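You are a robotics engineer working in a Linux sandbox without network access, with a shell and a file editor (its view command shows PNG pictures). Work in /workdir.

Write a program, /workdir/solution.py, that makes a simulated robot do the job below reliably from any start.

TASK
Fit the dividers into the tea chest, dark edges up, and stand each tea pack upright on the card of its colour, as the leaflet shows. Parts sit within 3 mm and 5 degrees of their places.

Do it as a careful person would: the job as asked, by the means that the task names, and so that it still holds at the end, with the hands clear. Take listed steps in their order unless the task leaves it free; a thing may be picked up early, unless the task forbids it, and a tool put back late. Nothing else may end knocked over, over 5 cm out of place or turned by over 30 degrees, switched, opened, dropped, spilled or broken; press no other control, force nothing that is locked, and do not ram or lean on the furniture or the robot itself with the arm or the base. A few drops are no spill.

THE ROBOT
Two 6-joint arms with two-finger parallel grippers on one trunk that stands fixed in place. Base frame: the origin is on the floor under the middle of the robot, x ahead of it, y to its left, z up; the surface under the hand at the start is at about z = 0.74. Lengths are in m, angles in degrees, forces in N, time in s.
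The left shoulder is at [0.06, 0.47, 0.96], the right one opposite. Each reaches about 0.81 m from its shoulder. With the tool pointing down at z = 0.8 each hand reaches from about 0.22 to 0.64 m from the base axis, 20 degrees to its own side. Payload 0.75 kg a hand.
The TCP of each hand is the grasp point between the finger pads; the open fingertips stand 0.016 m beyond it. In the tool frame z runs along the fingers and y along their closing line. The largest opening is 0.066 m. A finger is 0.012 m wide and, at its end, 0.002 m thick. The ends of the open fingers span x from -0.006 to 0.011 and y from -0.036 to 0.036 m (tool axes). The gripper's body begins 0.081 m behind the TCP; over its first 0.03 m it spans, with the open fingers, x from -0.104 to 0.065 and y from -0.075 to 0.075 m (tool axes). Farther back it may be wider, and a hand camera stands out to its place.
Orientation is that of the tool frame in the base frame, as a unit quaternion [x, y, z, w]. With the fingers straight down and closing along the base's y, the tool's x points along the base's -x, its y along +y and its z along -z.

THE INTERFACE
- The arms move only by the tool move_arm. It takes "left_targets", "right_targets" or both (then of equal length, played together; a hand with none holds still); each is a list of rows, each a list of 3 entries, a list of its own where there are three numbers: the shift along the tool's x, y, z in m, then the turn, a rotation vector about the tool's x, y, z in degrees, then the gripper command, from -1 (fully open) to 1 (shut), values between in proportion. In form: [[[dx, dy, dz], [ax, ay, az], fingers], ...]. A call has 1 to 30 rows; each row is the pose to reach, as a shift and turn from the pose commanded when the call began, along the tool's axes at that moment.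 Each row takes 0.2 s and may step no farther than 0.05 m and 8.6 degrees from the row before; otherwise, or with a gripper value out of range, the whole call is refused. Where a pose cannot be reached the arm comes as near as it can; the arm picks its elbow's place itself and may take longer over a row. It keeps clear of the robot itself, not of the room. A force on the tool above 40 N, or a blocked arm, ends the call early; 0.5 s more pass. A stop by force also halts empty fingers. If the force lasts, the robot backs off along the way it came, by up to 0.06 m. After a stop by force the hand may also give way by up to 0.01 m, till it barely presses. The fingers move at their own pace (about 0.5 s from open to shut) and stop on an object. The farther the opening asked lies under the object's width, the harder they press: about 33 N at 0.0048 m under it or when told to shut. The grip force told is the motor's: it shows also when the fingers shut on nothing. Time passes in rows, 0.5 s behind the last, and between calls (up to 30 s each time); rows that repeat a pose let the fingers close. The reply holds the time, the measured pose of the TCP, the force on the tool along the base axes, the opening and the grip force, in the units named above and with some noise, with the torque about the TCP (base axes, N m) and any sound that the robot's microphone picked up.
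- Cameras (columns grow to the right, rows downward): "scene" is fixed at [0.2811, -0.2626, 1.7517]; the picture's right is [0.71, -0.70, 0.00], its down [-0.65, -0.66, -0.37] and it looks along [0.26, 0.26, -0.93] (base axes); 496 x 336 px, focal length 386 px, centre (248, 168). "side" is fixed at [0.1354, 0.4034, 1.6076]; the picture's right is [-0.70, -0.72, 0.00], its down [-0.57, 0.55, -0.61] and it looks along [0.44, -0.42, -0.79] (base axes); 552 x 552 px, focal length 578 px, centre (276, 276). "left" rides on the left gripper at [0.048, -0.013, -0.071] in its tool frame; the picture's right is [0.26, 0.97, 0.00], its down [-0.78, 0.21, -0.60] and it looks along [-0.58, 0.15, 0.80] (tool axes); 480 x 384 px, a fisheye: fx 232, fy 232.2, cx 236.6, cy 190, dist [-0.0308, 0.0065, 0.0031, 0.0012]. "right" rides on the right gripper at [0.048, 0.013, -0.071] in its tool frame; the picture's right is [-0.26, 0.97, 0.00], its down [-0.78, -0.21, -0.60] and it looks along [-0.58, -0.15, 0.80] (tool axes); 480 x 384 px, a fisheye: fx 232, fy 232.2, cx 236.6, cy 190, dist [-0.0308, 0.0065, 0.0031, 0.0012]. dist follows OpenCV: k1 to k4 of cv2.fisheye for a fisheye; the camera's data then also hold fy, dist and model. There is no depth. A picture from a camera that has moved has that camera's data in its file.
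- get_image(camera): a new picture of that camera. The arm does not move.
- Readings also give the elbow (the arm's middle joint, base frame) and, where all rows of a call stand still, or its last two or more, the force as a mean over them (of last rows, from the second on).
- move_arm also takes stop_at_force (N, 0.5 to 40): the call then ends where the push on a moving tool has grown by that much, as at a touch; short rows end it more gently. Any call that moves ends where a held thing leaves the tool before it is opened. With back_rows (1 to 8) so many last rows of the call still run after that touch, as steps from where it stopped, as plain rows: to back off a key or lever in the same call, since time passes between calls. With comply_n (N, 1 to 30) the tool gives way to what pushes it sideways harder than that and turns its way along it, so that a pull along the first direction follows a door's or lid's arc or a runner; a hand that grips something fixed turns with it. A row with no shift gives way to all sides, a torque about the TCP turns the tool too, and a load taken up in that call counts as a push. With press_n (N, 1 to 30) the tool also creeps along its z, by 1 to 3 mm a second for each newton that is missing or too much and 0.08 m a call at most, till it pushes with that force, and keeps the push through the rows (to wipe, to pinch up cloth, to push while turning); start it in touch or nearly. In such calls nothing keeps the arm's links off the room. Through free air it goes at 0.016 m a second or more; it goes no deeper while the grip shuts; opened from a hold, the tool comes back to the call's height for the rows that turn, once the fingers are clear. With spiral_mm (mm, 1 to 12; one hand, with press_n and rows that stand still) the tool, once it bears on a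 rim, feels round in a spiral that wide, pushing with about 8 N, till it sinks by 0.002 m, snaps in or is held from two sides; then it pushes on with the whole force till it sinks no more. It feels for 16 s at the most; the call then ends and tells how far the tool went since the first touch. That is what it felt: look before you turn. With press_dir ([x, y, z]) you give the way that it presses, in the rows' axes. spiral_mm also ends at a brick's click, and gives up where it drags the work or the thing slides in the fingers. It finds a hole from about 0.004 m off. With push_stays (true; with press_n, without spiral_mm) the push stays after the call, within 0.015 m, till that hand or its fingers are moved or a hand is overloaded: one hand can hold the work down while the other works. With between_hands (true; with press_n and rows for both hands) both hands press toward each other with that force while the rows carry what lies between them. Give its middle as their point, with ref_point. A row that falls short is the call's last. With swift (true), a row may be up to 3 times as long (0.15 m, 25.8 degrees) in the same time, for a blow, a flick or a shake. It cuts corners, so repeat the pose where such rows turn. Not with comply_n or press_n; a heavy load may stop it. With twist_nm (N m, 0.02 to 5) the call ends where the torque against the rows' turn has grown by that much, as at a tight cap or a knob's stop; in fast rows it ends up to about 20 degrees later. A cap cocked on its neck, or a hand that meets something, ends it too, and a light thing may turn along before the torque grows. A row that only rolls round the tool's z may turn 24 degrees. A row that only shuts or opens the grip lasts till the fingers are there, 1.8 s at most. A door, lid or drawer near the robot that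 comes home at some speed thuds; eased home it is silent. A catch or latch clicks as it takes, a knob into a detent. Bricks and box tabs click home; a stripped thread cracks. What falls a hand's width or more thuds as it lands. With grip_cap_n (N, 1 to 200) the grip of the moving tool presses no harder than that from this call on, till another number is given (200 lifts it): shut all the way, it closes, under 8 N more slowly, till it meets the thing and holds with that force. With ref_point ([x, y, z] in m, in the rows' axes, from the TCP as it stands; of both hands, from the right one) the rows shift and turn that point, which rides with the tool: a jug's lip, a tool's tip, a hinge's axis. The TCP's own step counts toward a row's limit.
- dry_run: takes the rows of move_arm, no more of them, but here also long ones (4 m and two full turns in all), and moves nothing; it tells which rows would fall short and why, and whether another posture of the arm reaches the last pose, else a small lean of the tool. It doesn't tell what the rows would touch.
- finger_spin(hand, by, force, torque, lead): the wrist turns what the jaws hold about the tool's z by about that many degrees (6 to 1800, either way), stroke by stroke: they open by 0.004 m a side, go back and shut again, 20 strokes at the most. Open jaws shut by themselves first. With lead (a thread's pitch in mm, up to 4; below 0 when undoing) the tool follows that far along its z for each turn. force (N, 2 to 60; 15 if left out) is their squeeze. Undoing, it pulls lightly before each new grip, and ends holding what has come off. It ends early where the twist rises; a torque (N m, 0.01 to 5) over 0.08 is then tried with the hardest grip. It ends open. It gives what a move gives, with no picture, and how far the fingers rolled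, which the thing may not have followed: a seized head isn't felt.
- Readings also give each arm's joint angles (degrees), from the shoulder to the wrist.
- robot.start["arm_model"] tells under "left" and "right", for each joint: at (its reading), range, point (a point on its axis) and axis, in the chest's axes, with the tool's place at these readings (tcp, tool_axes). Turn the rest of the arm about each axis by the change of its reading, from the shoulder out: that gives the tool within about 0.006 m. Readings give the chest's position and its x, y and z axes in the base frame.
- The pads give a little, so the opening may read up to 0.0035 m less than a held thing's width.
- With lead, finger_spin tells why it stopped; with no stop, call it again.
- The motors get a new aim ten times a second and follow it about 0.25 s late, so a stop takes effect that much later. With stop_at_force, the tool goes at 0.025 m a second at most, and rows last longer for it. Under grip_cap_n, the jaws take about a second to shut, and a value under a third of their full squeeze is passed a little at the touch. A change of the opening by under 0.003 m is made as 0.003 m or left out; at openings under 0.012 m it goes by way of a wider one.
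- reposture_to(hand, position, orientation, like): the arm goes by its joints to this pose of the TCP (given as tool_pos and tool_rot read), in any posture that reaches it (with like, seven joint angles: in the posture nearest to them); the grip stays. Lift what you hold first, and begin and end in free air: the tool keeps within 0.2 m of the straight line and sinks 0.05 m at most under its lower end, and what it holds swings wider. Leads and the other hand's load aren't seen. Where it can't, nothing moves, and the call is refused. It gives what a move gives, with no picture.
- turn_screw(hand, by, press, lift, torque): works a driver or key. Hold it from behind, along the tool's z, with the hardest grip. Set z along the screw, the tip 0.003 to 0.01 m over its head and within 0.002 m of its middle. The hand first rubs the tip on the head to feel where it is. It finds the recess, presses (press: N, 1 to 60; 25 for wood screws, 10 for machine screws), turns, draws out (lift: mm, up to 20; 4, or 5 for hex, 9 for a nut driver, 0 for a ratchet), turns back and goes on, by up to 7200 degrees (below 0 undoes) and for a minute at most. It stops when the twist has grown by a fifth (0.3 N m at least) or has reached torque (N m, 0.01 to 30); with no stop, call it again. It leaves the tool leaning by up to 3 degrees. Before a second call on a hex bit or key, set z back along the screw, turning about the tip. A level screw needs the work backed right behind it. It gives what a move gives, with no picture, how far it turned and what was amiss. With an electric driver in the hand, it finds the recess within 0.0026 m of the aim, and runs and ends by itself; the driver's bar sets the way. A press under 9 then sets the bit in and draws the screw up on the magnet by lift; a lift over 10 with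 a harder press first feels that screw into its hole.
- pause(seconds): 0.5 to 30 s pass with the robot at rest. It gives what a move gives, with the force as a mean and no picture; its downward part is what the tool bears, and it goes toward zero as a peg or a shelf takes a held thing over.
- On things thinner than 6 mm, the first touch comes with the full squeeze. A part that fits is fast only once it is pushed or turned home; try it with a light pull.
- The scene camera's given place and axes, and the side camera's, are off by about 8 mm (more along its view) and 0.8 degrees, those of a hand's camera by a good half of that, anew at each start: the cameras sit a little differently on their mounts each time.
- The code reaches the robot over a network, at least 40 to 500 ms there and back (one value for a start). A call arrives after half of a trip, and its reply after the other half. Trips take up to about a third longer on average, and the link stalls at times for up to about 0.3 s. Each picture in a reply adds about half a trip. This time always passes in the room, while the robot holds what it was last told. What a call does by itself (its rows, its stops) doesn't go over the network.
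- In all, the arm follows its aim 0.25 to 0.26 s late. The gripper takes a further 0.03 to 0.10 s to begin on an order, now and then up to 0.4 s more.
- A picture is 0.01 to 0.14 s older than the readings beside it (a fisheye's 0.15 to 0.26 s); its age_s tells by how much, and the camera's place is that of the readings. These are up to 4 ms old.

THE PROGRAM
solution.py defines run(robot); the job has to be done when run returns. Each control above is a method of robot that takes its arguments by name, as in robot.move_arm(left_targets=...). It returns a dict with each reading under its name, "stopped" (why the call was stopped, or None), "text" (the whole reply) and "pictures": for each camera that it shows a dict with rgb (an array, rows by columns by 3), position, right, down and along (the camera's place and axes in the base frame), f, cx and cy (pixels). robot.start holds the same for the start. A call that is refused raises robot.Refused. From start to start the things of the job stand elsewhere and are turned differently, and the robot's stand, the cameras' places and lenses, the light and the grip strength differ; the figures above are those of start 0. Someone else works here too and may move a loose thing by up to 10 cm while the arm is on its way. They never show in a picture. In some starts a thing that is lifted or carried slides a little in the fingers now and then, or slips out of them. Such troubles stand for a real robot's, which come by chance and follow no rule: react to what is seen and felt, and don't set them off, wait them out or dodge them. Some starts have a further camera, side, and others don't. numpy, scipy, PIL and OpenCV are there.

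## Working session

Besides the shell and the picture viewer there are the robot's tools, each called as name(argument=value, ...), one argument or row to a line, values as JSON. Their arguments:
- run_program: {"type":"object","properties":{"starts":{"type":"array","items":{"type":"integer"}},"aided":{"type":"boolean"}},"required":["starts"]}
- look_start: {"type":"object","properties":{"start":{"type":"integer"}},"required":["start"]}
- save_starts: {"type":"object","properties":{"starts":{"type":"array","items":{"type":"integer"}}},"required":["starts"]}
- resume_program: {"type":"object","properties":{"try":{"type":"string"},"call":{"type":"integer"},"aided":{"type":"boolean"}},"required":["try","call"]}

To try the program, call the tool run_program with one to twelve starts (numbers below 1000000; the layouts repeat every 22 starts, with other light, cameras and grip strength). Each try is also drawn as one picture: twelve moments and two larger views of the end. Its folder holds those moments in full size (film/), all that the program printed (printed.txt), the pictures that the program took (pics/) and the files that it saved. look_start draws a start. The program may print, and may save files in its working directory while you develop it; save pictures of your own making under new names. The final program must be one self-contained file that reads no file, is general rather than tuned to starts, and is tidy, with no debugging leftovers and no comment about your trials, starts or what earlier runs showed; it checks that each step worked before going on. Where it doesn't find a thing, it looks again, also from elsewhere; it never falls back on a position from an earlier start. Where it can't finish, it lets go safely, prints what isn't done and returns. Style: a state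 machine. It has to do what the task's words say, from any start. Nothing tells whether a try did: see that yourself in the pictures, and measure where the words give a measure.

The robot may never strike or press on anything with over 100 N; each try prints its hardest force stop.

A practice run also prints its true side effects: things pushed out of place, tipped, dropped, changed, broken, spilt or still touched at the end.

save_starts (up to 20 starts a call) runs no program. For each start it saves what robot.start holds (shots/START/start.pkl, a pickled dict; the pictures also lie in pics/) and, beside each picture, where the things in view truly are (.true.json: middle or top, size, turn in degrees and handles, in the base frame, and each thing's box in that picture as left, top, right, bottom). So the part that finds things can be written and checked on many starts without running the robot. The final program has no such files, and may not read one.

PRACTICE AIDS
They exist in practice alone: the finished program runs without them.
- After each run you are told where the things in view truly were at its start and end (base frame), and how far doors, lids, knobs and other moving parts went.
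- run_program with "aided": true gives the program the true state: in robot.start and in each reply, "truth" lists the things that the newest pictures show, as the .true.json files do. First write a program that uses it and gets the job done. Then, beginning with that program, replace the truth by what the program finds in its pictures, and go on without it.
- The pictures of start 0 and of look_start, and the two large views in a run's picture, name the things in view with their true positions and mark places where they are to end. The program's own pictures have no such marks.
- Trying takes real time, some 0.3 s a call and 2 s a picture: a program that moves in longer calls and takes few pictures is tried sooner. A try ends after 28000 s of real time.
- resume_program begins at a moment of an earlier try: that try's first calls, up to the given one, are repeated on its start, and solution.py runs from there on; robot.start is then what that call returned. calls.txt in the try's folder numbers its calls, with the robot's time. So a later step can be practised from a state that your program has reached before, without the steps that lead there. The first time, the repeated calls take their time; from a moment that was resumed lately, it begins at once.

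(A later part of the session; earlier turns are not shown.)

run_program(
  starts=[0,1,3,4,5,6],
  aided=true,
)

```text
start 0: the program ran to its end; ended at 311 s after 186 calls; force stops 0; side effects: tc green is still touched; picture: runs/032_start0/film.png
truly, at the start (base frame, m): long divider middle [0.591, 0.281, 0.773], turned -82.0 degrees; short divider middle [0.413, 0.256, 0.773], turned -82.0 degrees; short divider middle [0.472, 0.265, 0.773], turned -82.0 degrees; short divider middle [0.531, 0.273, 0.773], turned -82.0 degrees; black tea pack middle [0.608, -0.383, 0.785], turned -82.0 degrees; blue tea pack middle [0.486, -0.233, 0.785], turned -86.0 degrees; green tea pack middle [0.699, -0.289, 0.785], turned -86.0 degrees; yellow tea pack middle [0.507, -0.396, 0.785], turned -83.0 degrees; red tea pack middle [0.587, -0.22, 0.785], turned -85.0 degrees; orange tea pack middle [0.688, -0.207, 0.785], turned -84.0 degrees; purple tea pack middle [0.497, -0.315, 0.785], turned -81.0 degrees; white tea pack middle [0.618, -0.302, 0.785], turned -94.0 degrees; divider holder middle [0.502, 0.269, 0.753], turned -82.0 degrees; divider tray middle [0.522, 0.271, 0.746], turned -82.0 degrees; tea chest middle [0.516, -0.015, 0.77], turned -83.0 degrees
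truly, at the end (base frame, m): long divider middle [0.591, 0.281, 0.773], turned -82.0 degrees; short divider middle [0.413, 0.256, 0.773], turned -82.0 degrees; short divider middle [0.472, 0.265, 0.773], turned -82.0 degrees; short divider middle [0.531, 0.273, 0.773], turned -82.0 degrees; black tea pack middle [0.365, 0.049, 0.792], turned -88.0 degrees; blue tea pack middle [0.366, 0.002, 0.792], turned -88.0 degrees; green tea pack middle [0.695, -0.291, 0.886], turned -86.0 degrees; yellow tea pack middle [0.507, -0.396, 0.785], turned -83.0 degrees; red tea pack middle [0.587, -0.22, 0.785], turned -85.0 degrees; orange tea pack middle [0.688, -0.207, 0.785], turned -84.0 degrees; purple tea pack middle [0.497, -0.315, 0.785], turned -81.0 degrees; white tea pack middle [0.618, -0.302, 0.785], turned -94.0 degrees; tea tray middle [0.598, -0.302, 0.746], turned -83.0 degrees; breakfast tray middle [0.364, 0.742, 0.749], turned -83.0 degrees; tea chest leaflet middle [0.836, 0.018, 0.873], turned -83.0 degrees
fit_part: toppled y
lettering black pack 0.6014102
grip ((50, 180), 1) 24.547339896248776
stand [ 0.28 -0.32  0.74] -90.00000000000001 25.0094466952822
fit_part: toppled x
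lettering blue pack 0.3520871
grip ((40, 180), -1) 8.602009628545451
stand [ 0.28 -0.32  0.74] 0.0 24.841092502606976
both recovered [('black tea pack', 0), ('blue tea pack', 0)]

start 1: the program ran to its end; ended at 299 s after 181 calls; force stops 0; side effects: none; picture: runs/032_start1/film.png
truly, at the start (base frame, m): long divider middle [0.628, 0.297, 0.773], turned -92.0 degrees; short divider middle [0.448, 0.303, 0.773], turned -92.0 degrees; short divider middle [0.508, 0.301, 0.773], turned -92.0 degrees; short divider middle [0.568, 0.299, 0.773], turned -92.0 degrees; black tea pack middle [0.536, -0.372, 0.785], turned -91.0 degrees; blue tea pack middle [0.439, -0.205, 0.785], turned -95.0 degrees; green tea pack middle [0.64, -0.294, 0.785], turned -95.0 degrees; yellow tea pack middle [0.434, -0.369, 0.785], turned -92.0 degrees; red tea pack middle [0.541, -0.208, 0.785], turned -94.0 degrees; orange tea pack middle [0.643, -0.212, 0.785], turned -93.0 degrees; purple tea pack middle [0.437, -0.287, 0.785], turned -90.0 degrees; white tea pack middle [0.539, -0.29, 0.785], turned -89.0 degrees; tea chest middle [0.503, 0.006, 0.77], turned -92.0 degrees; divider holder middle [0.538, 0.3, 0.753], turned -92.0 degrees; divider tray middle [0.558, 0.299, 0.746], turned -92.0 degrees; tea tray middle [0.539, -0.29, 0.746], turned -92.0 degrees
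truly, at the end (base frame, m): long divider middle [0.628, 0.297, 0.773], turned -92.0 degrees; short divider middle [0.448, 0.303, 0.773], turned -92.0 degrees; short divider middle [0.508, 0.301, 0.773], turned -92.0 degrees; short divider middle [0.568, 0.299, 0.773], turned -92.0 degrees; black tea pack middle [0.361, 0.055, 0.792], turned -86.0 degrees; blue tea pack middle [0.325, -0.275, 0.757], turned 98.0 degrees; green tea pack middle [0.64, -0.294, 0.785], turned -95.0 degrees; yellow tea pack middle [0.434, -0.369, 0.785], turned -92.0 degrees; red tea pack middle [0.541, -0.208, 0.785], turned -94.0 degrees; orange tea pack middle [0.643, -0.212, 0.785], turned -93.0 degrees; purple tea pack middle [0.437, -0.287, 0.785], turned -90.0 degrees; white tea pack middle [0.539, -0.29, 0.785], turned -89.0 degrees; cocoa drink box middle [0.177, -0.779, 0.757], turned 0.0 degrees; raisin box middle [0.302, -0.783, 0.75], turned -4.0 degrees; cheese pack middle [0.417, -0.787, 0.75], turned -1.0 degrees; breakfast tray middle [0.473, 0.777, 0.749], turned -92.0 degrees
fit_part: toppled y
lettering black pack 0.6111902
grip ((40, 180), 1) 25.0
stand [ 0.28 -0.32  0.74] -90.00000000000001 24.43277514470896
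fit_part: toppled x
lettering blue pack 0.35963228
pick_fallen_pack: the blue pack cannot be taken where it lies
lettering blue pack 0.35679805
pick_fallen_pack: the blue pack cannot be taken where it lies
lettering blue pack 0.36619818
pick_fallen_pack: the blue pack cannot be taken where it lies
lettering blue pack 0.359972
pick_fallen_pack: the blue pack cannot be taken where it lies
GAVE UP

start 3: the program ran to its end; ended at 315 s after 179 calls; force stops 0; side effects: none; picture: runs/032_start3/film.png
truly, at the start (base frame, m): long divider middle [0.55, 0.304, 0.773], turned -76.0 degrees; short divider middle [0.375, 0.26, 0.773], turned -76.0 degrees; short divider middle [0.433, 0.275, 0.773], turned -76.0 degrees; short divider middle [0.492, 0.289, 0.773], turned -76.0 degrees; black tea pack middle [0.645, -0.385, 0.785], turned -76.0 degrees; blue tea pack middle [0.51, -0.248, 0.785], turned -80.0 degrees; green tea pack middle [0.727, -0.282, 0.785], turned -80.0 degrees; yellow tea pack middle [0.546, -0.408, 0.785], turned -77.0 degrees; red tea pack middle [0.609, -0.225, 0.785], turned -79.0 degrees; orange tea pack middle [0.708, -0.202, 0.785], turned -78.0 degrees; purple tea pack middle [0.528, -0.328, 0.785], turned -75.0 degrees; white tea pack middle [0.627, -0.305, 0.785], turned -74.0 degrees; cocoa drink box middle [0.402, -0.869, 0.757], turned 15.0 degrees; raisin box middle [0.524, -0.841, 0.75], turned 11.0 degrees; divider holder middle [0.463, 0.282, 0.753], turned -76.0 degrees; divider tray middle [0.482, 0.287, 0.746], turned -76.0 degrees
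truly, at the end (base frame, m): long divider middle [0.55, 0.304, 0.773], turned -76.0 degrees; short divider middle [0.375, 0.26, 0.773], turned -76.0 degrees; short divider middle [0.433, 0.275, 0.773], turned -76.0 degrees; short divider middle [0.492, 0.289, 0.773], turned -76.0 degrees; black tea pack middle [0.375, 0.048, 0.792], turned -90.0 degrees; blue tea pack middle [0.441, -0.219, 0.769], turned -45.0 degrees; green tea pack middle [0.727, -0.282, 0.785], turned -80.0 degrees; yellow tea pack middle [0.546, -0.408, 0.785], turned -77.0 degrees; red tea pack middle [0.609, -0.225, 0.785], turned -79.0 degrees; orange tea pack middle [0.708, -0.202, 0.785], turned -78.0 degrees; purple tea pack middle [0.528, -0.328, 0.785], turned -75.0 degrees; white tea pack middle [0.627, -0.305, 0.785], turned -74.0 degrees; breakfast tray middle [0.293, 0.711, 0.749], turned -77.0 degrees; cocoa drink box middle [0.402, -0.869, 0.757], turned 15.0 degrees
fit_part: toppled y
lettering black pack 0.6128435
grip ((40, 0), 1) 25.0
stand [ 0.28 -0.32  0.74] 180.0 25.008568239024868
fit_part: toppled x
lettering blue pack 0.009589822
pick_fallen_pack: the blue pack cannot be taken where it lies
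lettering blue pack 0.010974583
pick_fallen_pack: the blue pack cannot be taken where it lies
lettering blue pack 0.005701135
pick_fallen_pack: the blue pack cannot be taken where it lies
lettering blue pack 0.008164367
pick_fallen_pack: the blue pack cannot be taken where it lies
GAVE UP

start 4: the program ran to its end; ended at 329 s after 201 calls; force stops 0; side effects: tc green is still touched; picture: runs/032_start4/film.png
truly, at the start (base frame, m): long divider middle [0.58, 0.294, 0.773], turned -78.0 degrees; short divider middle [0.403, 0.258, 0.773], turned -78.0 degrees; short divider middle [0.462, 0.27, 0.773], turned -78.0 degrees; short divider middle [0.521, 0.282, 0.773], turned -78.0 degrees; black tea pack middle [0.628, -0.374, 0.785], turned -80.0 degrees; blue tea pack middle [0.501, -0.229, 0.785], turned -84.0 degrees; green tea pack middle [0.715, -0.277, 0.785], turned -84.0 degrees; yellow tea pack middle [0.528, -0.391, 0.785], turned -81.0 degrees; red tea pack middle [0.601, -0.213, 0.785], turned -83.0 degrees; orange tea pack middle [0.702, -0.196, 0.785], turned -82.0 degrees; purple tea pack middle [0.514, -0.31, 0.785], turned -79.0 degrees; white tea pack middle [0.615, -0.293, 0.785], turned -78.0 degrees; divider holder middle [0.492, 0.276, 0.753], turned -78.0 degrees; tea chest middle [0.522, -0.01, 0.77], turned -81.0 degrees; divider tray middle [0.511, 0.28, 0.746], turned -78.0 degrees; cocoa drink box middle [0.357, -0.844, 0.757], turned 11.0 degrees
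truly, at the end (base frame, m): long divider middle [0.58, 0.294, 0.773], turned -78.0 degrees; short divider middle [0.403, 0.258, 0.773], turned -78.0 degrees; short divider middle [0.462, 0.27, 0.773], turned -78.0 degrees; short divider middle [0.521, 0.282, 0.773], turned -78.0 degrees; black tea pack middle [0.367, 0.05, 0.792], turned 91.0 degrees; blue tea pack middle [0.367, 0.004, 0.792], turned -87.0 degrees; green tea pack middle [0.714, -0.278, 0.89], turned -84.0 degrees; yellow tea pack middle [0.528, -0.391, 0.785], turned -81.0 degrees; red tea pack middle [0.601, -0.213, 0.785], turned -83.0 degrees; orange tea pack middle [0.702, -0.196, 0.785], turned -82.0 degrees; purple tea pack middle [0.514, -0.31, 0.785], turned -79.0 degrees; white tea pack middle [0.615, -0.293, 0.785], turned -78.0 degrees; tea tray middle [0.615, -0.293, 0.746], turned -81.0 degrees; breakfast tray middle [0.34, 0.74, 0.749], turned -81.0 degrees; tea chest leaflet middle [0.844, 0.04, 0.873], turned -79.0 degrees
fit_part: toppled y
lettering black pack 0.5678964
grip ((30, 0), 1) 23.074256626965386
stand [ 0.28 -0.32  0.74] 0.0 24.86403759559013
fit_part: toppled x
lettering blue pack 0.017495813
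grip ((40, 180), 1) 11.475984730339443
stand [ 0.28 -0.32  0.74] 0.0 24.85827805705056
both recovered [('black tea pack', 0), ('blue tea pack', 0)]

start 5: the program ran to its end; ended at 329 s after 194 calls; force stops 0; side effects: tc green is still touched; picture: runs/032_start5/film.png
truly, at the start (base frame, m): long divider middle [0.648, 0.236, 0.773], turned -96.0 degrees; short divider middle [0.469, 0.255, 0.773], turned -96.0 degrees; short divider middle [0.529, 0.248, 0.773], turned -96.0 degrees; short divider middle [0.588, 0.242, 0.773], turned -96.0 degrees; black tea pack middle [0.507, -0.425, 0.785], turned -95.0 degrees; blue tea pack middle [0.423, -0.251, 0.785], turned -99.0 degrees; green tea pack middle [0.617, -0.354, 0.785], turned -99.0 degrees; yellow tea pack middle [0.406, -0.414, 0.785], turned -96.0 degrees; red tea pack middle [0.525, -0.262, 0.785], turned -98.0 degrees; orange tea pack middle [0.626, -0.273, 0.785], turned -97.0 degrees; purple tea pack middle [0.414, -0.333, 0.785], turned -94.0 degrees; white tea pack middle [0.516, -0.343, 0.785], turned -93.0 degrees; tea tray middle [0.516, -0.343, 0.746], turned -96.0 degrees; tea chest middle [0.502, -0.045, 0.77], turned -96.0 degrees; divider holder middle [0.559, 0.245, 0.753], turned -96.0 degrees; divider tray middle [0.578, 0.243, 0.746], turned -96.0 degrees
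truly, at the end (base frame, m): long divider middle [0.648, 0.236, 0.773], turned -96.0 degrees; short divider middle [0.469, 0.255, 0.773], turned -96.0 degrees; short divider middle [0.529, 0.248, 0.773], turned -96.0 degrees; short divider middle [0.588, 0.242, 0.773], turned -96.0 degrees; black tea pack middle [0.364, 0.048, 0.792], turned -89.0 degrees; blue tea pack middle [0.365, -0.001, 0.792], turned -89.0 degrees; green tea pack middle [0.615, -0.355, 0.894], turned -99.0 degrees; yellow tea pack middle [0.406, -0.414, 0.785], turned -96.0 degrees; red tea pack middle [0.525, -0.262, 0.785], turned -98.0 degrees; orange tea pack middle [0.626, -0.273, 0.785], turned -97.0 degrees; purple tea pack middle [0.414, -0.333, 0.785], turned -94.0 degrees; white tea pack middle [0.516, -0.343, 0.785], turned -93.0 degrees; tea tray middle [0.516, -0.343, 0.746], turned -96.0 degrees; tea chest leaflet middle [0.815, -0.079, 0.873], turned -96.0 degrees; breakfast tray middle [0.529, 0.726, 0.749], turned -96.0 degrees
fit_part: toppled y
lettering black pack 0.000847142
grip ((20, 0), 1) 13.895485583119005
stand [ 0.6  -0.12  0.74] 0.0 23.82465059118469
fit_part: toppled x
lettering blue pack 0.018451564
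grip ((20, 0), -1) 24.0
stand [ 0.56 -0.12  0.74] -90.00000000000001 24.542908339297046
both recovered [('black tea pack', 0), ('blue tea pack', 0)]

start 6: the program ran to its end; ended at 379 s after 224 calls; force stops 1, the hardest at 44 N; side effects: tc green is still touched; picture: runs/032_start6/film.png
truly, at the start (base frame, m): long divider middle [0.647, 0.24, 0.773], turned -95.0 degrees; short divider middle [0.467, 0.256, 0.773], turned -95.0 degrees; short divider middle [0.527, 0.25, 0.773], turned -95.0 degrees; short divider middle [0.587, 0.245, 0.773], turned -95.0 degrees; black tea pack middle [0.517, -0.423, 0.785], turned -94.0 degrees; blue tea pack middle [0.43, -0.251, 0.785], turned -98.0 degrees; green tea pack middle [0.626, -0.351, 0.785], turned -98.0 degrees; yellow tea pack middle [0.416, -0.414, 0.785], turned -95.0 degrees; red tea pack middle [0.532, -0.26, 0.785], turned -97.0 degrees; orange tea pack middle [0.633, -0.269, 0.785], turned -96.0 degrees; purple tea pack middle [0.423, -0.333, 0.785], turned -93.0 degrees; white tea pack middle [0.525, -0.342, 0.785], turned -92.0 degrees; tea chest middle [0.506, -0.044, 0.77], turned -95.0 degrees; divider holder middle [0.557, 0.248, 0.753], turned -95.0 degrees; tea tray middle [0.525, -0.342, 0.746], turned -95.0 degrees; divider tray middle [0.577, 0.246, 0.746], turned -95.0 degrees
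truly, at the end (base frame, m): long divider middle [0.647, 0.24, 0.773], turned -95.0 degrees; short divider middle [0.467, 0.256, 0.773], turned -95.0 degrees; short divider middle [0.527, 0.25, 0.773], turned -95.0 degrees; short divider middle [0.587, 0.245, 0.773], turned -95.0 degrees; black tea pack middle [0.377, 0.058, 0.792], turned 92.0 degrees; blue tea pack middle [0.377, 0.009, 0.792], turned 91.0 degrees; green tea pack middle [0.622, -0.348, 0.89], turned -98.0 degrees; yellow tea pack middle [0.416, -0.415, 0.785], turned -95.0 degrees; red tea pack middle [0.532, -0.26, 0.785], turned -97.0 degrees; orange tea pack middle [0.633, -0.269, 0.785], turned -96.0 degrees; purple tea pack middle [0.423, -0.333, 0.785], turned -93.0 degrees; white tea pack middle [0.525, -0.342, 0.785], turned -92.0 degrees; tea tray middle [0.525, -0.342, 0.746], turned -95.0 degrees; tea chest leaflet middle [0.819, -0.072, 0.873], turned -95.0 degrees; breakfast tray middle [0.52, 0.728, 0.749], turned -95.0 degrees
fit_part: toppled y
lettering black pack 0.028898397
grip ((40, 0), 1) 2.024564347946476
pick_fallen_pack: the right arm stopped: stopped in row 30 (right hand): the force on the tool passed its limit at 44 N (the readings are from after the stop); the commanded pose is now the measured one
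lettering black pack 0.041926354
grip ((20, 0), -1) 2.0264362301787786
stand [ 0.6  -0.12  0.74] -90.00000000000001 24.745443789450093
fit_part: toppled x
lettering blue pack None
lettering blue pack 0.30206198
grip ((50, 180), -1) 25.5
stand [ 0.28 -0.24  0.74] 180.0 25.81738059497256
both recovered [('black tea pack', 0), ('blue tea pack', 0)]
```

```bash
cd /workdir && cat build.sh && wc -l src/* && cat src/10_geometry.py src/20_vision.py
```

```text
#!/bin/bash
# build.sh final | build.sh dev [mainfile]
cd /workdir
if [ "$1" = final ]; then cat src/[1-9]*.py | grep -v "# DEV" > solution.py; else cat src/[1-8]*.py ${2:-src/9*.py} devtail.py > solution.py; fi
python3 -c "import ast;ast.parse(open('solution.py').read())" && wc -l solution.py
   86 src/10_geometry.py
  316 src/20_vision.py
  163 src/30_parts.py
  212 src/40_arm.py
  294 src/50_world.py
  410 src/60_skills.py
  303 src/90_job.py
 1784 total
from collections import Counter
from contextlib import suppress
from copy import deepcopy
from itertools import product

import cv2
import numpy as np
from scipy.ndimage import gaussian_filter1d, grey_dilation
from scipy.optimize import least_squares, linear_sum_assignment
from scipy.spatial.transform import Rotation

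MM = 0.001


# ---------------------------------------------------------------- geometry

def pose(rotation=np.eye(3), position=(0, 0, 0)):
    frame = np.eye(4)
    frame[:3, :3], frame[:3, 3] = rotation, position
    return frame


def shift(x=0.0, y=0.0, z=0.0):
    return pose(position=(x, y, z))


def offset(x=0.0, y=0.0, z=0.0):
    """A shift given in mm."""
    return shift(x * MM, y * MM, z * MM)


def turn(axis, degrees):
    return pose(Rotation.from_euler(axis, degrees, degrees=True).as_matrix())


def inverse(frame):
    return pose(frame[:3, :3].T, -frame[:3, :3].T @ frame[:3, 3])


def carry(frame, points):
    return np.asarray(points, float) @ frame[:3, :3].T + frame[:3, 3]


def from_vector(vector):
    """A frame from a shift (m) and a rotation vector (rad)."""
    return pose(Rotation.from_rotvec(vector[3:]).as_matrix(), vector[:3])


def to_vector(frame):
    return np.r_[frame[:3, 3], Rotation.from_matrix(frame[:3, :3]).as_rotvec()]


def orthonormal(columns):
    left, _, right = np.linalg.svd(np.array(columns, float).T)
    return left @ right


def unit(vectors):
    return vectors / (np.linalg.norm(vectors, axis=-1, keepdims=True) + 1e-12)


def heading(frame):
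    return np.degrees(np.arctan2(frame[1, 0], frame[0, 0]))


def wrapped(degrees, period=360.0):
    return (degrees + period / 2) % period - period / 2


def gap(first, second):
    """Distance (m) and angle (degrees) between two frames."""
    vector = to_vector(inverse(first) @ second)
    return np.linalg.norm(vector[:3]), np.degrees(np.linalg.norm(vector[3:]))


def blend(first, second, share):
    return first @ from_vector(share * to_vector(inverse(first) @ second))


def doubt(millimetres, degrees, frame=np.eye(4)):
    """Covariance of a pose that is unsure by so much along and about the axes of frame."""
    sigma = np.r_[np.broadcast_to(millimetres, 3) * MM, np.radians(np.broadcast_to(degrees, 3))]
    rotation = frame[:3, :3]
    lever = np.cross(frame[:3, 3], rotation.T).T
    adjoint = np.block([[rotation, lever], [np.zeros((3, 3)), rotation]])
    return adjoint @ np.diag(sigma ** 2) @ adjoint.T


# ---------------------------------------------------------------- pictures

TABLE = 0.74
BENCH = (0.20, 0.80, -0.58, 0.58)
HUES = {"red": (0, 9), "orange": (24, 8), "yellow": (50, 11), "green": (125, 35),
        "blue": (218, 22), "purple": (283, 25)}


def ramp(value, low, high):
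    return np.clip((value - low) / (high - low), 0.0, 1.0)


def likeness(rgb, colour, faded=False):
    """How much white-balanced pixels look like the named colour, from 0 to 1; faded allows for glare and shade."""
    hsv = cv2.cvtColor(np.ascontiguousarray(rgb, np.float32), cv2.COLOR_RGB2HSV)
    hue, saturation, value = hsv[..., 0], hsv[..., 1], hsv[..., 2]
    if colour == "white":
        return ramp(saturation, 0.28, 0.18) * ramp(value, 170, 225)
    if colour == "black":
        return ramp(saturation * value, 24, 12) * ramp(value, 125, 95)
    if colour == "table":
        return ramp(saturation, 0.2, 0.12) * ramp(value, 60, 100)
    if colour == "wood":
        return ramp(abs(hue - 36), 11, 7) * ramp(saturation, 0.28, 0.37) * ramp(value, 30, 60)
    if colour == "brown":
        return ramp(abs(wrapped(hue - 20)), 28, 20) * ramp(saturation, 0.1, 0.2)
    if colour == "cool":
        return ramp(abs(hue - 200), 115, 100) * ramp(saturation, 0.25, 0.4) * ramp(value, 40, 70)
    middle, spread = HUES[colour]
    least = {"red": 0.4, "orange": 0.4, "yellow": 0.22 - 0.17 * ramp(value, 240, 252)}.get(colour, 0.22)
    if faded:
        least, spread, value = least * (0.9 - 0.6 * ramp(value, 160, 220)), 1.2 * spread, 3 * value
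    return (ramp(abs(wrapped(hue - middle)), 1.5 * spread, 0.8 * spread)
            * ramp(saturation, least, least + 0.12) * ramp(saturation * value, 15, 35))


class View:
    """One picture with its lens, its place, and the part of it that is free of the fingers."""

    def __init__(self, picture, place=None, balance=None):
        self.rgb = cv2.GaussianBlur(picture["rgb"].astype(np.float32), (0, 0), 0.6)
        self.focal = np.array([picture["f"], picture.get("fy", picture["f"])])
        self.centre = np.array([picture["cx"], picture["cy"]])
        self.distortion = picture.get("dist")
        self.place = self.told_place(picture) if place is None else place
        self.free = np.zeros(self.rgb.shape[:2], np.uint8)
        self.free[2:-2, 2:-2] = 1
        if self.distortion is not None:
            rows, columns = np.indices(self.free.shape)
            self.free[np.hypot(columns - self.centre[0], rows - self.centre[1]) > 234] = 0
        self.balance = self.table_balance() if balance is None else balance
        self.rgb *= 1 + (self.balance - 1) * ramp(self.rgb[..., 1:2], 254, 235)

    @staticmethod
    def told_place(picture):
        return pose(orthonormal([picture["right"], picture["down"], picture["along"]]), picture["position"])

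    def pixels(self, points, frame=np.eye(4)):
        """Where points, given in frame, lie in the picture."""
        seen = carry(inverse(self.place) @ frame, points)
        if self.distortion is None:
            return seen[..., :2] / seen[..., 2:] * self.focal + self.centre
        radius = np.hypot(seen[..., :1], seen[..., 1:2]) + 1e-12
        angle = np.minimum(np.arctan2(radius, seen[..., 2:]), 1.7)
        stretch = np.polyval([*self.distortion[::-1], 1.0], angle ** 2)
        return seen[..., :2] * (angle * stretch / radius) * self.focal + self.centre

    @staticmethod
    def sample(image, pixels):
        return cv2.remap(image, pixels.astype(np.float32), None, cv2.INTER_LINEAR)

    def table_balance(self):
        """Gains that turn the grey table neutral."""
        pixels = self.pixels(grid((0.21, 0.6, -0.5, 0.5), TABLE, 5 * MM))
        colours = self.sample(self.rgb, pixels)[self.sample(self.free, pixels) > 0]
        colours = colours[(colours.min(1) > 90) & (colours.max(1) < 250)]
        if len(colours) < 20:
            return np.ones(3, np.float32)
        tint = np.ptp(colours, axis=1) / colours.max(1)
        colours = colours[tint < np.percentile(tint, 20) + 0.1]
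        return np.median(colours.mean(1, keepdims=True) / colours, axis=0)

    def cover(self, corners, frame, margin=3):
        """Rule out the pixels of a convex body."""
        corners = np.asarray(corners, float)
        share = np.linspace(0, 1, 9)[:, None, None, None]
        points = (corners[:, None] * share + corners[None] * (1 - share)).reshape(-1, 3)
        outline = cv2.convexHull(np.round(self.pixels(points, frame)).astype(np.int32))
        cv2.fillConvexPoly(self.free, outline, 0)
        cv2.polylines(self.free, [outline], True, 0, 2 * margin)


def grid(area, height, step):
    x, y = np.meshgrid(np.arange(area[0] + step / 2, area[1], step),
                       np.arange(area[2] + step / 2, area[3], step), indexing="ij")
    return np.stack([x, y, np.full_like(x, height)], axis=-1)


def around(point, reach):
    return point[0] - reach, point[0] + reach, point[1] - reach, point[1] + reach


def search(view, layers, level, area, headings):
    """Slide a pattern of coloured layers (colour, weight, points) over an area.

    Returns the best pose and its score; a perfect match scores the sum of the positive weights.
    """
    step = 3 * MM
    half = int(max(np.linalg.norm(points[:, :2], axis=1).max() for *_, points in layers) / step) + 2
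    wide = np.add(area, np.array([-1, 1, -1, 1]) * half * step)
    maps = []
    for colour, weight, points in layers:
        cells = grid(wide, level + points[0, 2], step)
        pixels = view.pixels(cells)
        seen = view.sample(likeness(view.rgb, colour), pixels)
        seen = cv2.morphologyEx(seen, cv2.MORPH_CLOSE, np.ones((3, 3)))
        maps.append(weight * np.where(view.sample(view.free, pixels) > 0, seen, 0.4).astype(np.float32))
    best = None, -np.inf
    for angle in headings:
        total = 0.0
        for (*_, points), values in zip(layers, maps):
            kernel = np.zeros((2 * half + 1, 2 * half + 1), np.float32)
            spots = np.round(carry(turn("z", angle), points)[:, :2] / step).astype(int) + half
            np.add.at(kernel, tuple(spots.T), 1.0 / len(spots))
            total = total + cv2.filter2D(values, -1, kernel)[half:-half, half:-half]
        row, column = np.unravel_index(total.argmax(), total.shape)
        if total[row, column] > best[1]:
            best = shift(*cells[row + half, column + half, :2], level) @ turn("z", angle), total[row, column]
    return best


# ---------------------------------------------------------------- fitting outlines

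class Shape:
    """Edges to look for, and the boxes that can hide them. Measures are given in mm."""

    def __init__(self):
        self.points, self.along, self.inward = np.zeros((3, 0, 3))
        self.kinds = np.zeros(0, object)
        self.boxes = []

    def line(self, start, end, inward, kind, spacing=4.0):
        start, end = np.array(start, float), np.array(end, float)
        count = max(2, int(np.linalg.norm(end - start) / spacing + 0.123))
        points = start + (end - start) * ((np.arange(count) + 0.7) / (count + 0.4))[:, None]
        self.points = np.vstack([self.points, points * MM])
        self.along = np.vstack([self.along, np.tile(unit(end - start), (count, 1))])
        self.inward = np.vstack([self.inward, np.tile(unit(np.array(inward, float)), (count, 1))])
        self.kinds = np.append(self.kinds, [kind] * count)

    def rectangle(self, x0, x1, y0, y1, z, kind, sides="xXyY", spacing=4.0):
        lines = {"x": ((x0, y0, z), (x0, y1, z), (x1 - x0, 0, 0)), "X": ((x1, y0, z), (x1, y1, z), (x0 - x1, 0, 0)),
                 "y": ((x0, y0, z), (x1, y0, z), (0, y1 - y0, 0)), "Y": ((x0, y1, z), (x1, y1, z), (0, y0 - y1, 0))}
        for side in sides:
            self.line(*lines[side], kind, spacing)

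    def box(self, corner, opposite, eye=None, outline=None, crease=None, spacing=4.0):
        """A solid box; with eye, also its outline and its inner creases as seen from there."""
        low, high = np.minimum(corner, opposite) * 1.0, np.maximum(corner, opposite) * 1.0
        self.boxes.append((np.eye(4), low * MM, high * MM))
        if eye is None:
            return
        for axis in range(3):
            across = [(axis + 1) % 3, (axis + 2) % 3]
            for signs in np.array([(-1, -1), (-1, 1), (1, -1), (1, 1)]):
                start, end, inward = low.copy(), high.copy(), np.zeros(3)
                start[across] = end[across] = np.where(signs > 0, high[across], low[across])
                inward[across] = -signs
                facing = unit(eye / MM - (start + end) / 2)[across] * signs
                if facing.min() < 0 < facing.max() and outline:
                    self.line(start, end, inward, outline, spacing)
                elif facing.min() > 0.06 and crease:
                    self.line(start, end, inward, crease, spacing)

    def add(self, other, frame, edges=True):
        self.boxes += [(frame @ inner, low, high) for inner, low, high in other.boxes]
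        if edges:
            self.points = np.vstack([self.points, carry(frame, other.points)])
            self.along = np.vstack([self.along, other.along @ frame[:3, :3].T])
            self.inward = np.vstack([self.inward, other.inward @ frame[:3, :3].T])
            self.kinds = np.append(self.kinds, other.kinds)
        return self

    def distance(self, points):
        """Roughly how far each point is from the boxes; inside, it is below zero."""
        least = np.inf
        for frame, low, high in self.boxes:
            local = carry(inverse(frame), points)
            least = np.minimum(least, np.maximum(low - local, local - high).max(-1))
        return least

    def visible(self, eye):
        shown = np.ones(len(self.points), bool)
        for frame, low, high in self.boxes:
            origin = carry(inverse(frame), eye)
            rays = carry(inverse(frame), self.points) - origin + 1e-12
            first, second = (low + 0.1 * MM - origin) / rays, (high - 0.1 * MM - origin) / rays
            enter, leave = np.minimum(first, second).max(1), np.maximum(first, second).min(1)
            shown &= ~((enter < leave) & (enter < 1) & (leave > 0))
        return shown


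def plausible(kind, inner, outer):
    """How well the colours on the two sides of a step suit this kind of edge, from 0 to 1."""
    lighter = np.log((inner.max(-1) + 15) / (outer.max(-1) + 15))
    if kind == "light":
        return ramp(lighter, 0.0, 0.12)
    if kind == "dark":
        return ramp(-lighter, 0.0, 0.12)
    if kind == "finger":
        return ramp(-lighter, 0.1, 0.4) * ramp(inner.max(-1), 130, 90) * ramp(outer.max(-1), 50, 90)
    if kind in ("strip", "strip end"):
        outside = ramp((outer - inner) @ np.array([0.5, 0.5, -0.8]), 2, 10)
        if kind == "strip end":
            outside = np.maximum(outside, likeness(outer, "cool"))
        return outside * (1 - 0.7 * likeness(inner, "wood")) * (1 - likeness(inner, "cool"))
    if kind == "wood":
        return 0.35 + 0.65 * likeness(inner, "wood")
    if kind == "card":
        return np.maximum(ramp(lighter, 0.0, 0.12), likeness(outer, "brown") - 0.7 * likeness(inner, "brown"))
    if kind == "tray":
        return likeness(inner, "brown") * likeness(outer, "table")
    colour, *crease = kind.split()
    if colour == "white":
        inside, outside = (ramp(np.ptp(rgb, axis=-1) / (rgb.max(-1) + 1), 0.42, 0.3) * ramp(rgb.max(-1), 55, 85)
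                           for rgb in (inner, outer))
        return inside * (outside if crease else 0.6 + 0.4 * ramp(lighter, 0.0, 0.12))
    inside, outside = (np.maximum(likeness(rgb, colour), 0.7 * likeness(rgb, colour, faded=True)) for rgb in (inner, outer))
    return np.maximum(inside * (outside if crease else 1 - 0.5 * outside), 0.28)


class Steps:
    """The colour steps that lie across a shape's edges in a picture, near where a pose puts them."""

    PITCH = 0.5

    def __init__(self, view, shape, frame, root, least_reach):
        shown = shape.visible(carry(inverse(frame), view.place[:3, 3]))
        shown &= view.sample(view.free, view.pixels(shape.points, frame)[None])[0] > 0
        self.count = int(shown.sum())
        if self.count < 8:
            return
        self.points, self.kinds = shape.points[shown], shape.kinds[shown]
        self.spots = view.pixels(self.points, frame)
        slope = np.stack([view.pixels(self.points + 1e-5 * axis, frame) - self.spots for axis in np.eye(3)], 1) / 1e-5
        tangent = unit(np.einsum("ni,nij->nj", shape.along[shown], slope))
        normal = tangent[:, ::-1] * (-1, 1)
        self.normal = normal * np.sign(np.einsum("ni,nij,nj->n", shape.inward[shown], slope, normal))[:, None]
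        push = np.einsum("nij,nj->ni", slope, self.normal)
        self.effect = np.hstack([push, np.cross(self.points, push)]) @ root
        self.spread = np.linalg.norm(self.effect, axis=1)
        self.reach = int(np.clip(3 * np.percentile(self.spread, 90), 5, 60)) if least_reach is None else least_reach
        offsets = np.arange(-self.reach - 2, self.reach + 2.1, self.PITCH)
        track = self.spots[:, None] + offsets[:, None] * self.normal[:, None]
        colours = sum(view.sample(view.rgb, track + side * tangent[:, None]) for side in (-1, 0, 1)) / 3
        free = view.sample(view.free, track) > 0
        change = np.linalg.norm(colours[:, 4:] - colours[:, :-4] + colours[:, 3:-1] - colours[:, 1:-3], axis=-1)
        before, here, after = change[:, 1:-3], change[:, 2:-2], change[:, 3:-1]
        self.offsets = offsets[4:-4] + self.PITCH * np.clip(
            0.5 * (before - after) / np.minimum(before - 2 * here + after, -1e-6), -0.5, 0.5)
        contrast = here * np.clip(70 / (colours[:, 4:-4].max(-1) + 1), 1, 2)
        self.weights = ramp(contrast, 6, 40) ** 0.5 * ((here > before) & (here >= after) & free[:, 8:] & free[:, :-8])
        for kind in set(self.kinds):
            rows = self.kinds == kind
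            self.weights[rows] *= plausible(kind, colours[rows, 7:-1], colours[rows, 1:-7])

    def best_guess(self):
        """The change of pose, in units of its doubt, that explains the most steps."""
        random = np.random.default_rng(0)
        leaders, scale = np.zeros((1, 6)), 1.2
        for draws in (4000, 2000, 1500, 1000, 1000):
            width = max(0.8, 0.25 * scale * np.median(self.spread)) / self.PITCH
            span = np.arange(-int(2 * width), int(2 * width) + 1)
            table = grey_dilation(self.weights, structure=-(span[None] / (2 * width)) ** 2, mode="constant")
            table[:, [0, -1]] = 0
            guesses = leaders[random.integers(len(leaders), size=draws)] + scale * random.normal(size=(draws, 6))
            guesses = np.vstack([leaders, guesses])
            cells = np.round((guesses @ self.effect.T + self.reach) / self.PITCH).astype(int)
            score = table[np.arange(self.count), np.clip(cells, 0, table.shape[1] - 1)].mean(1)
            leaders = guesses[np.argsort(0.003 * (guesses ** 2).sum(1) - score)[:30]]
            scale *= 0.45
        return leaders[0]

    def nearest(self, width):
        """For each point the offset of the likeliest step close by, and the trust in it."""
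        trust = self.weights / (1 + (self.offsets / width) ** 2) ** 2
        choice = np.arange(self.count), trust.argmax(1)
        return self.offsets[choice], trust[choice]


class Fit:
    """A shape's pose in a picture: frame, its covariance, and the share of the edges that were found."""

    def __init__(self, view, outline, frame, covariance):
        self.frame, self.covariance, self.quality, self.count, self.found = frame, covariance, 0.0, 0, 0
        root = np.linalg.cholesky(covariance + 1e-12 * np.eye(6))
        change = np.zeros(6)
        for share, width in ((1, None), (0.3, None), (1, 3.0), (1, 2.0), (1, 1.5), (1, 1.2), (1, 1.2)):
            if width is None or width > 2:
                shape = outline(carry(inverse(self.frame), view.place[:3, 3]))
            steps = Steps(view, shape, self.frame, share * root, width and 4)
            if steps.count < 8:
                return
            if width is None:
                change = change + share * steps.best_guess()
            else:
                offsets, trust = steps.nearest(width)
                information = steps.effect.T @ (steps.effect * trust[:, None]) + np.eye(6)
                change = change + np.linalg.solve(information, steps.effect.T @ (offsets * trust) - change)
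            self.frame = frame @ from_vector(root @ change)
        self.covariance = root @ np.linalg.inv(information) @ root.T
        self.count, self.found = steps.count, (trust > 0.2).sum()
        self.quality = self.found / np.hypot(self.count, 50)
        self.steps = steps
```

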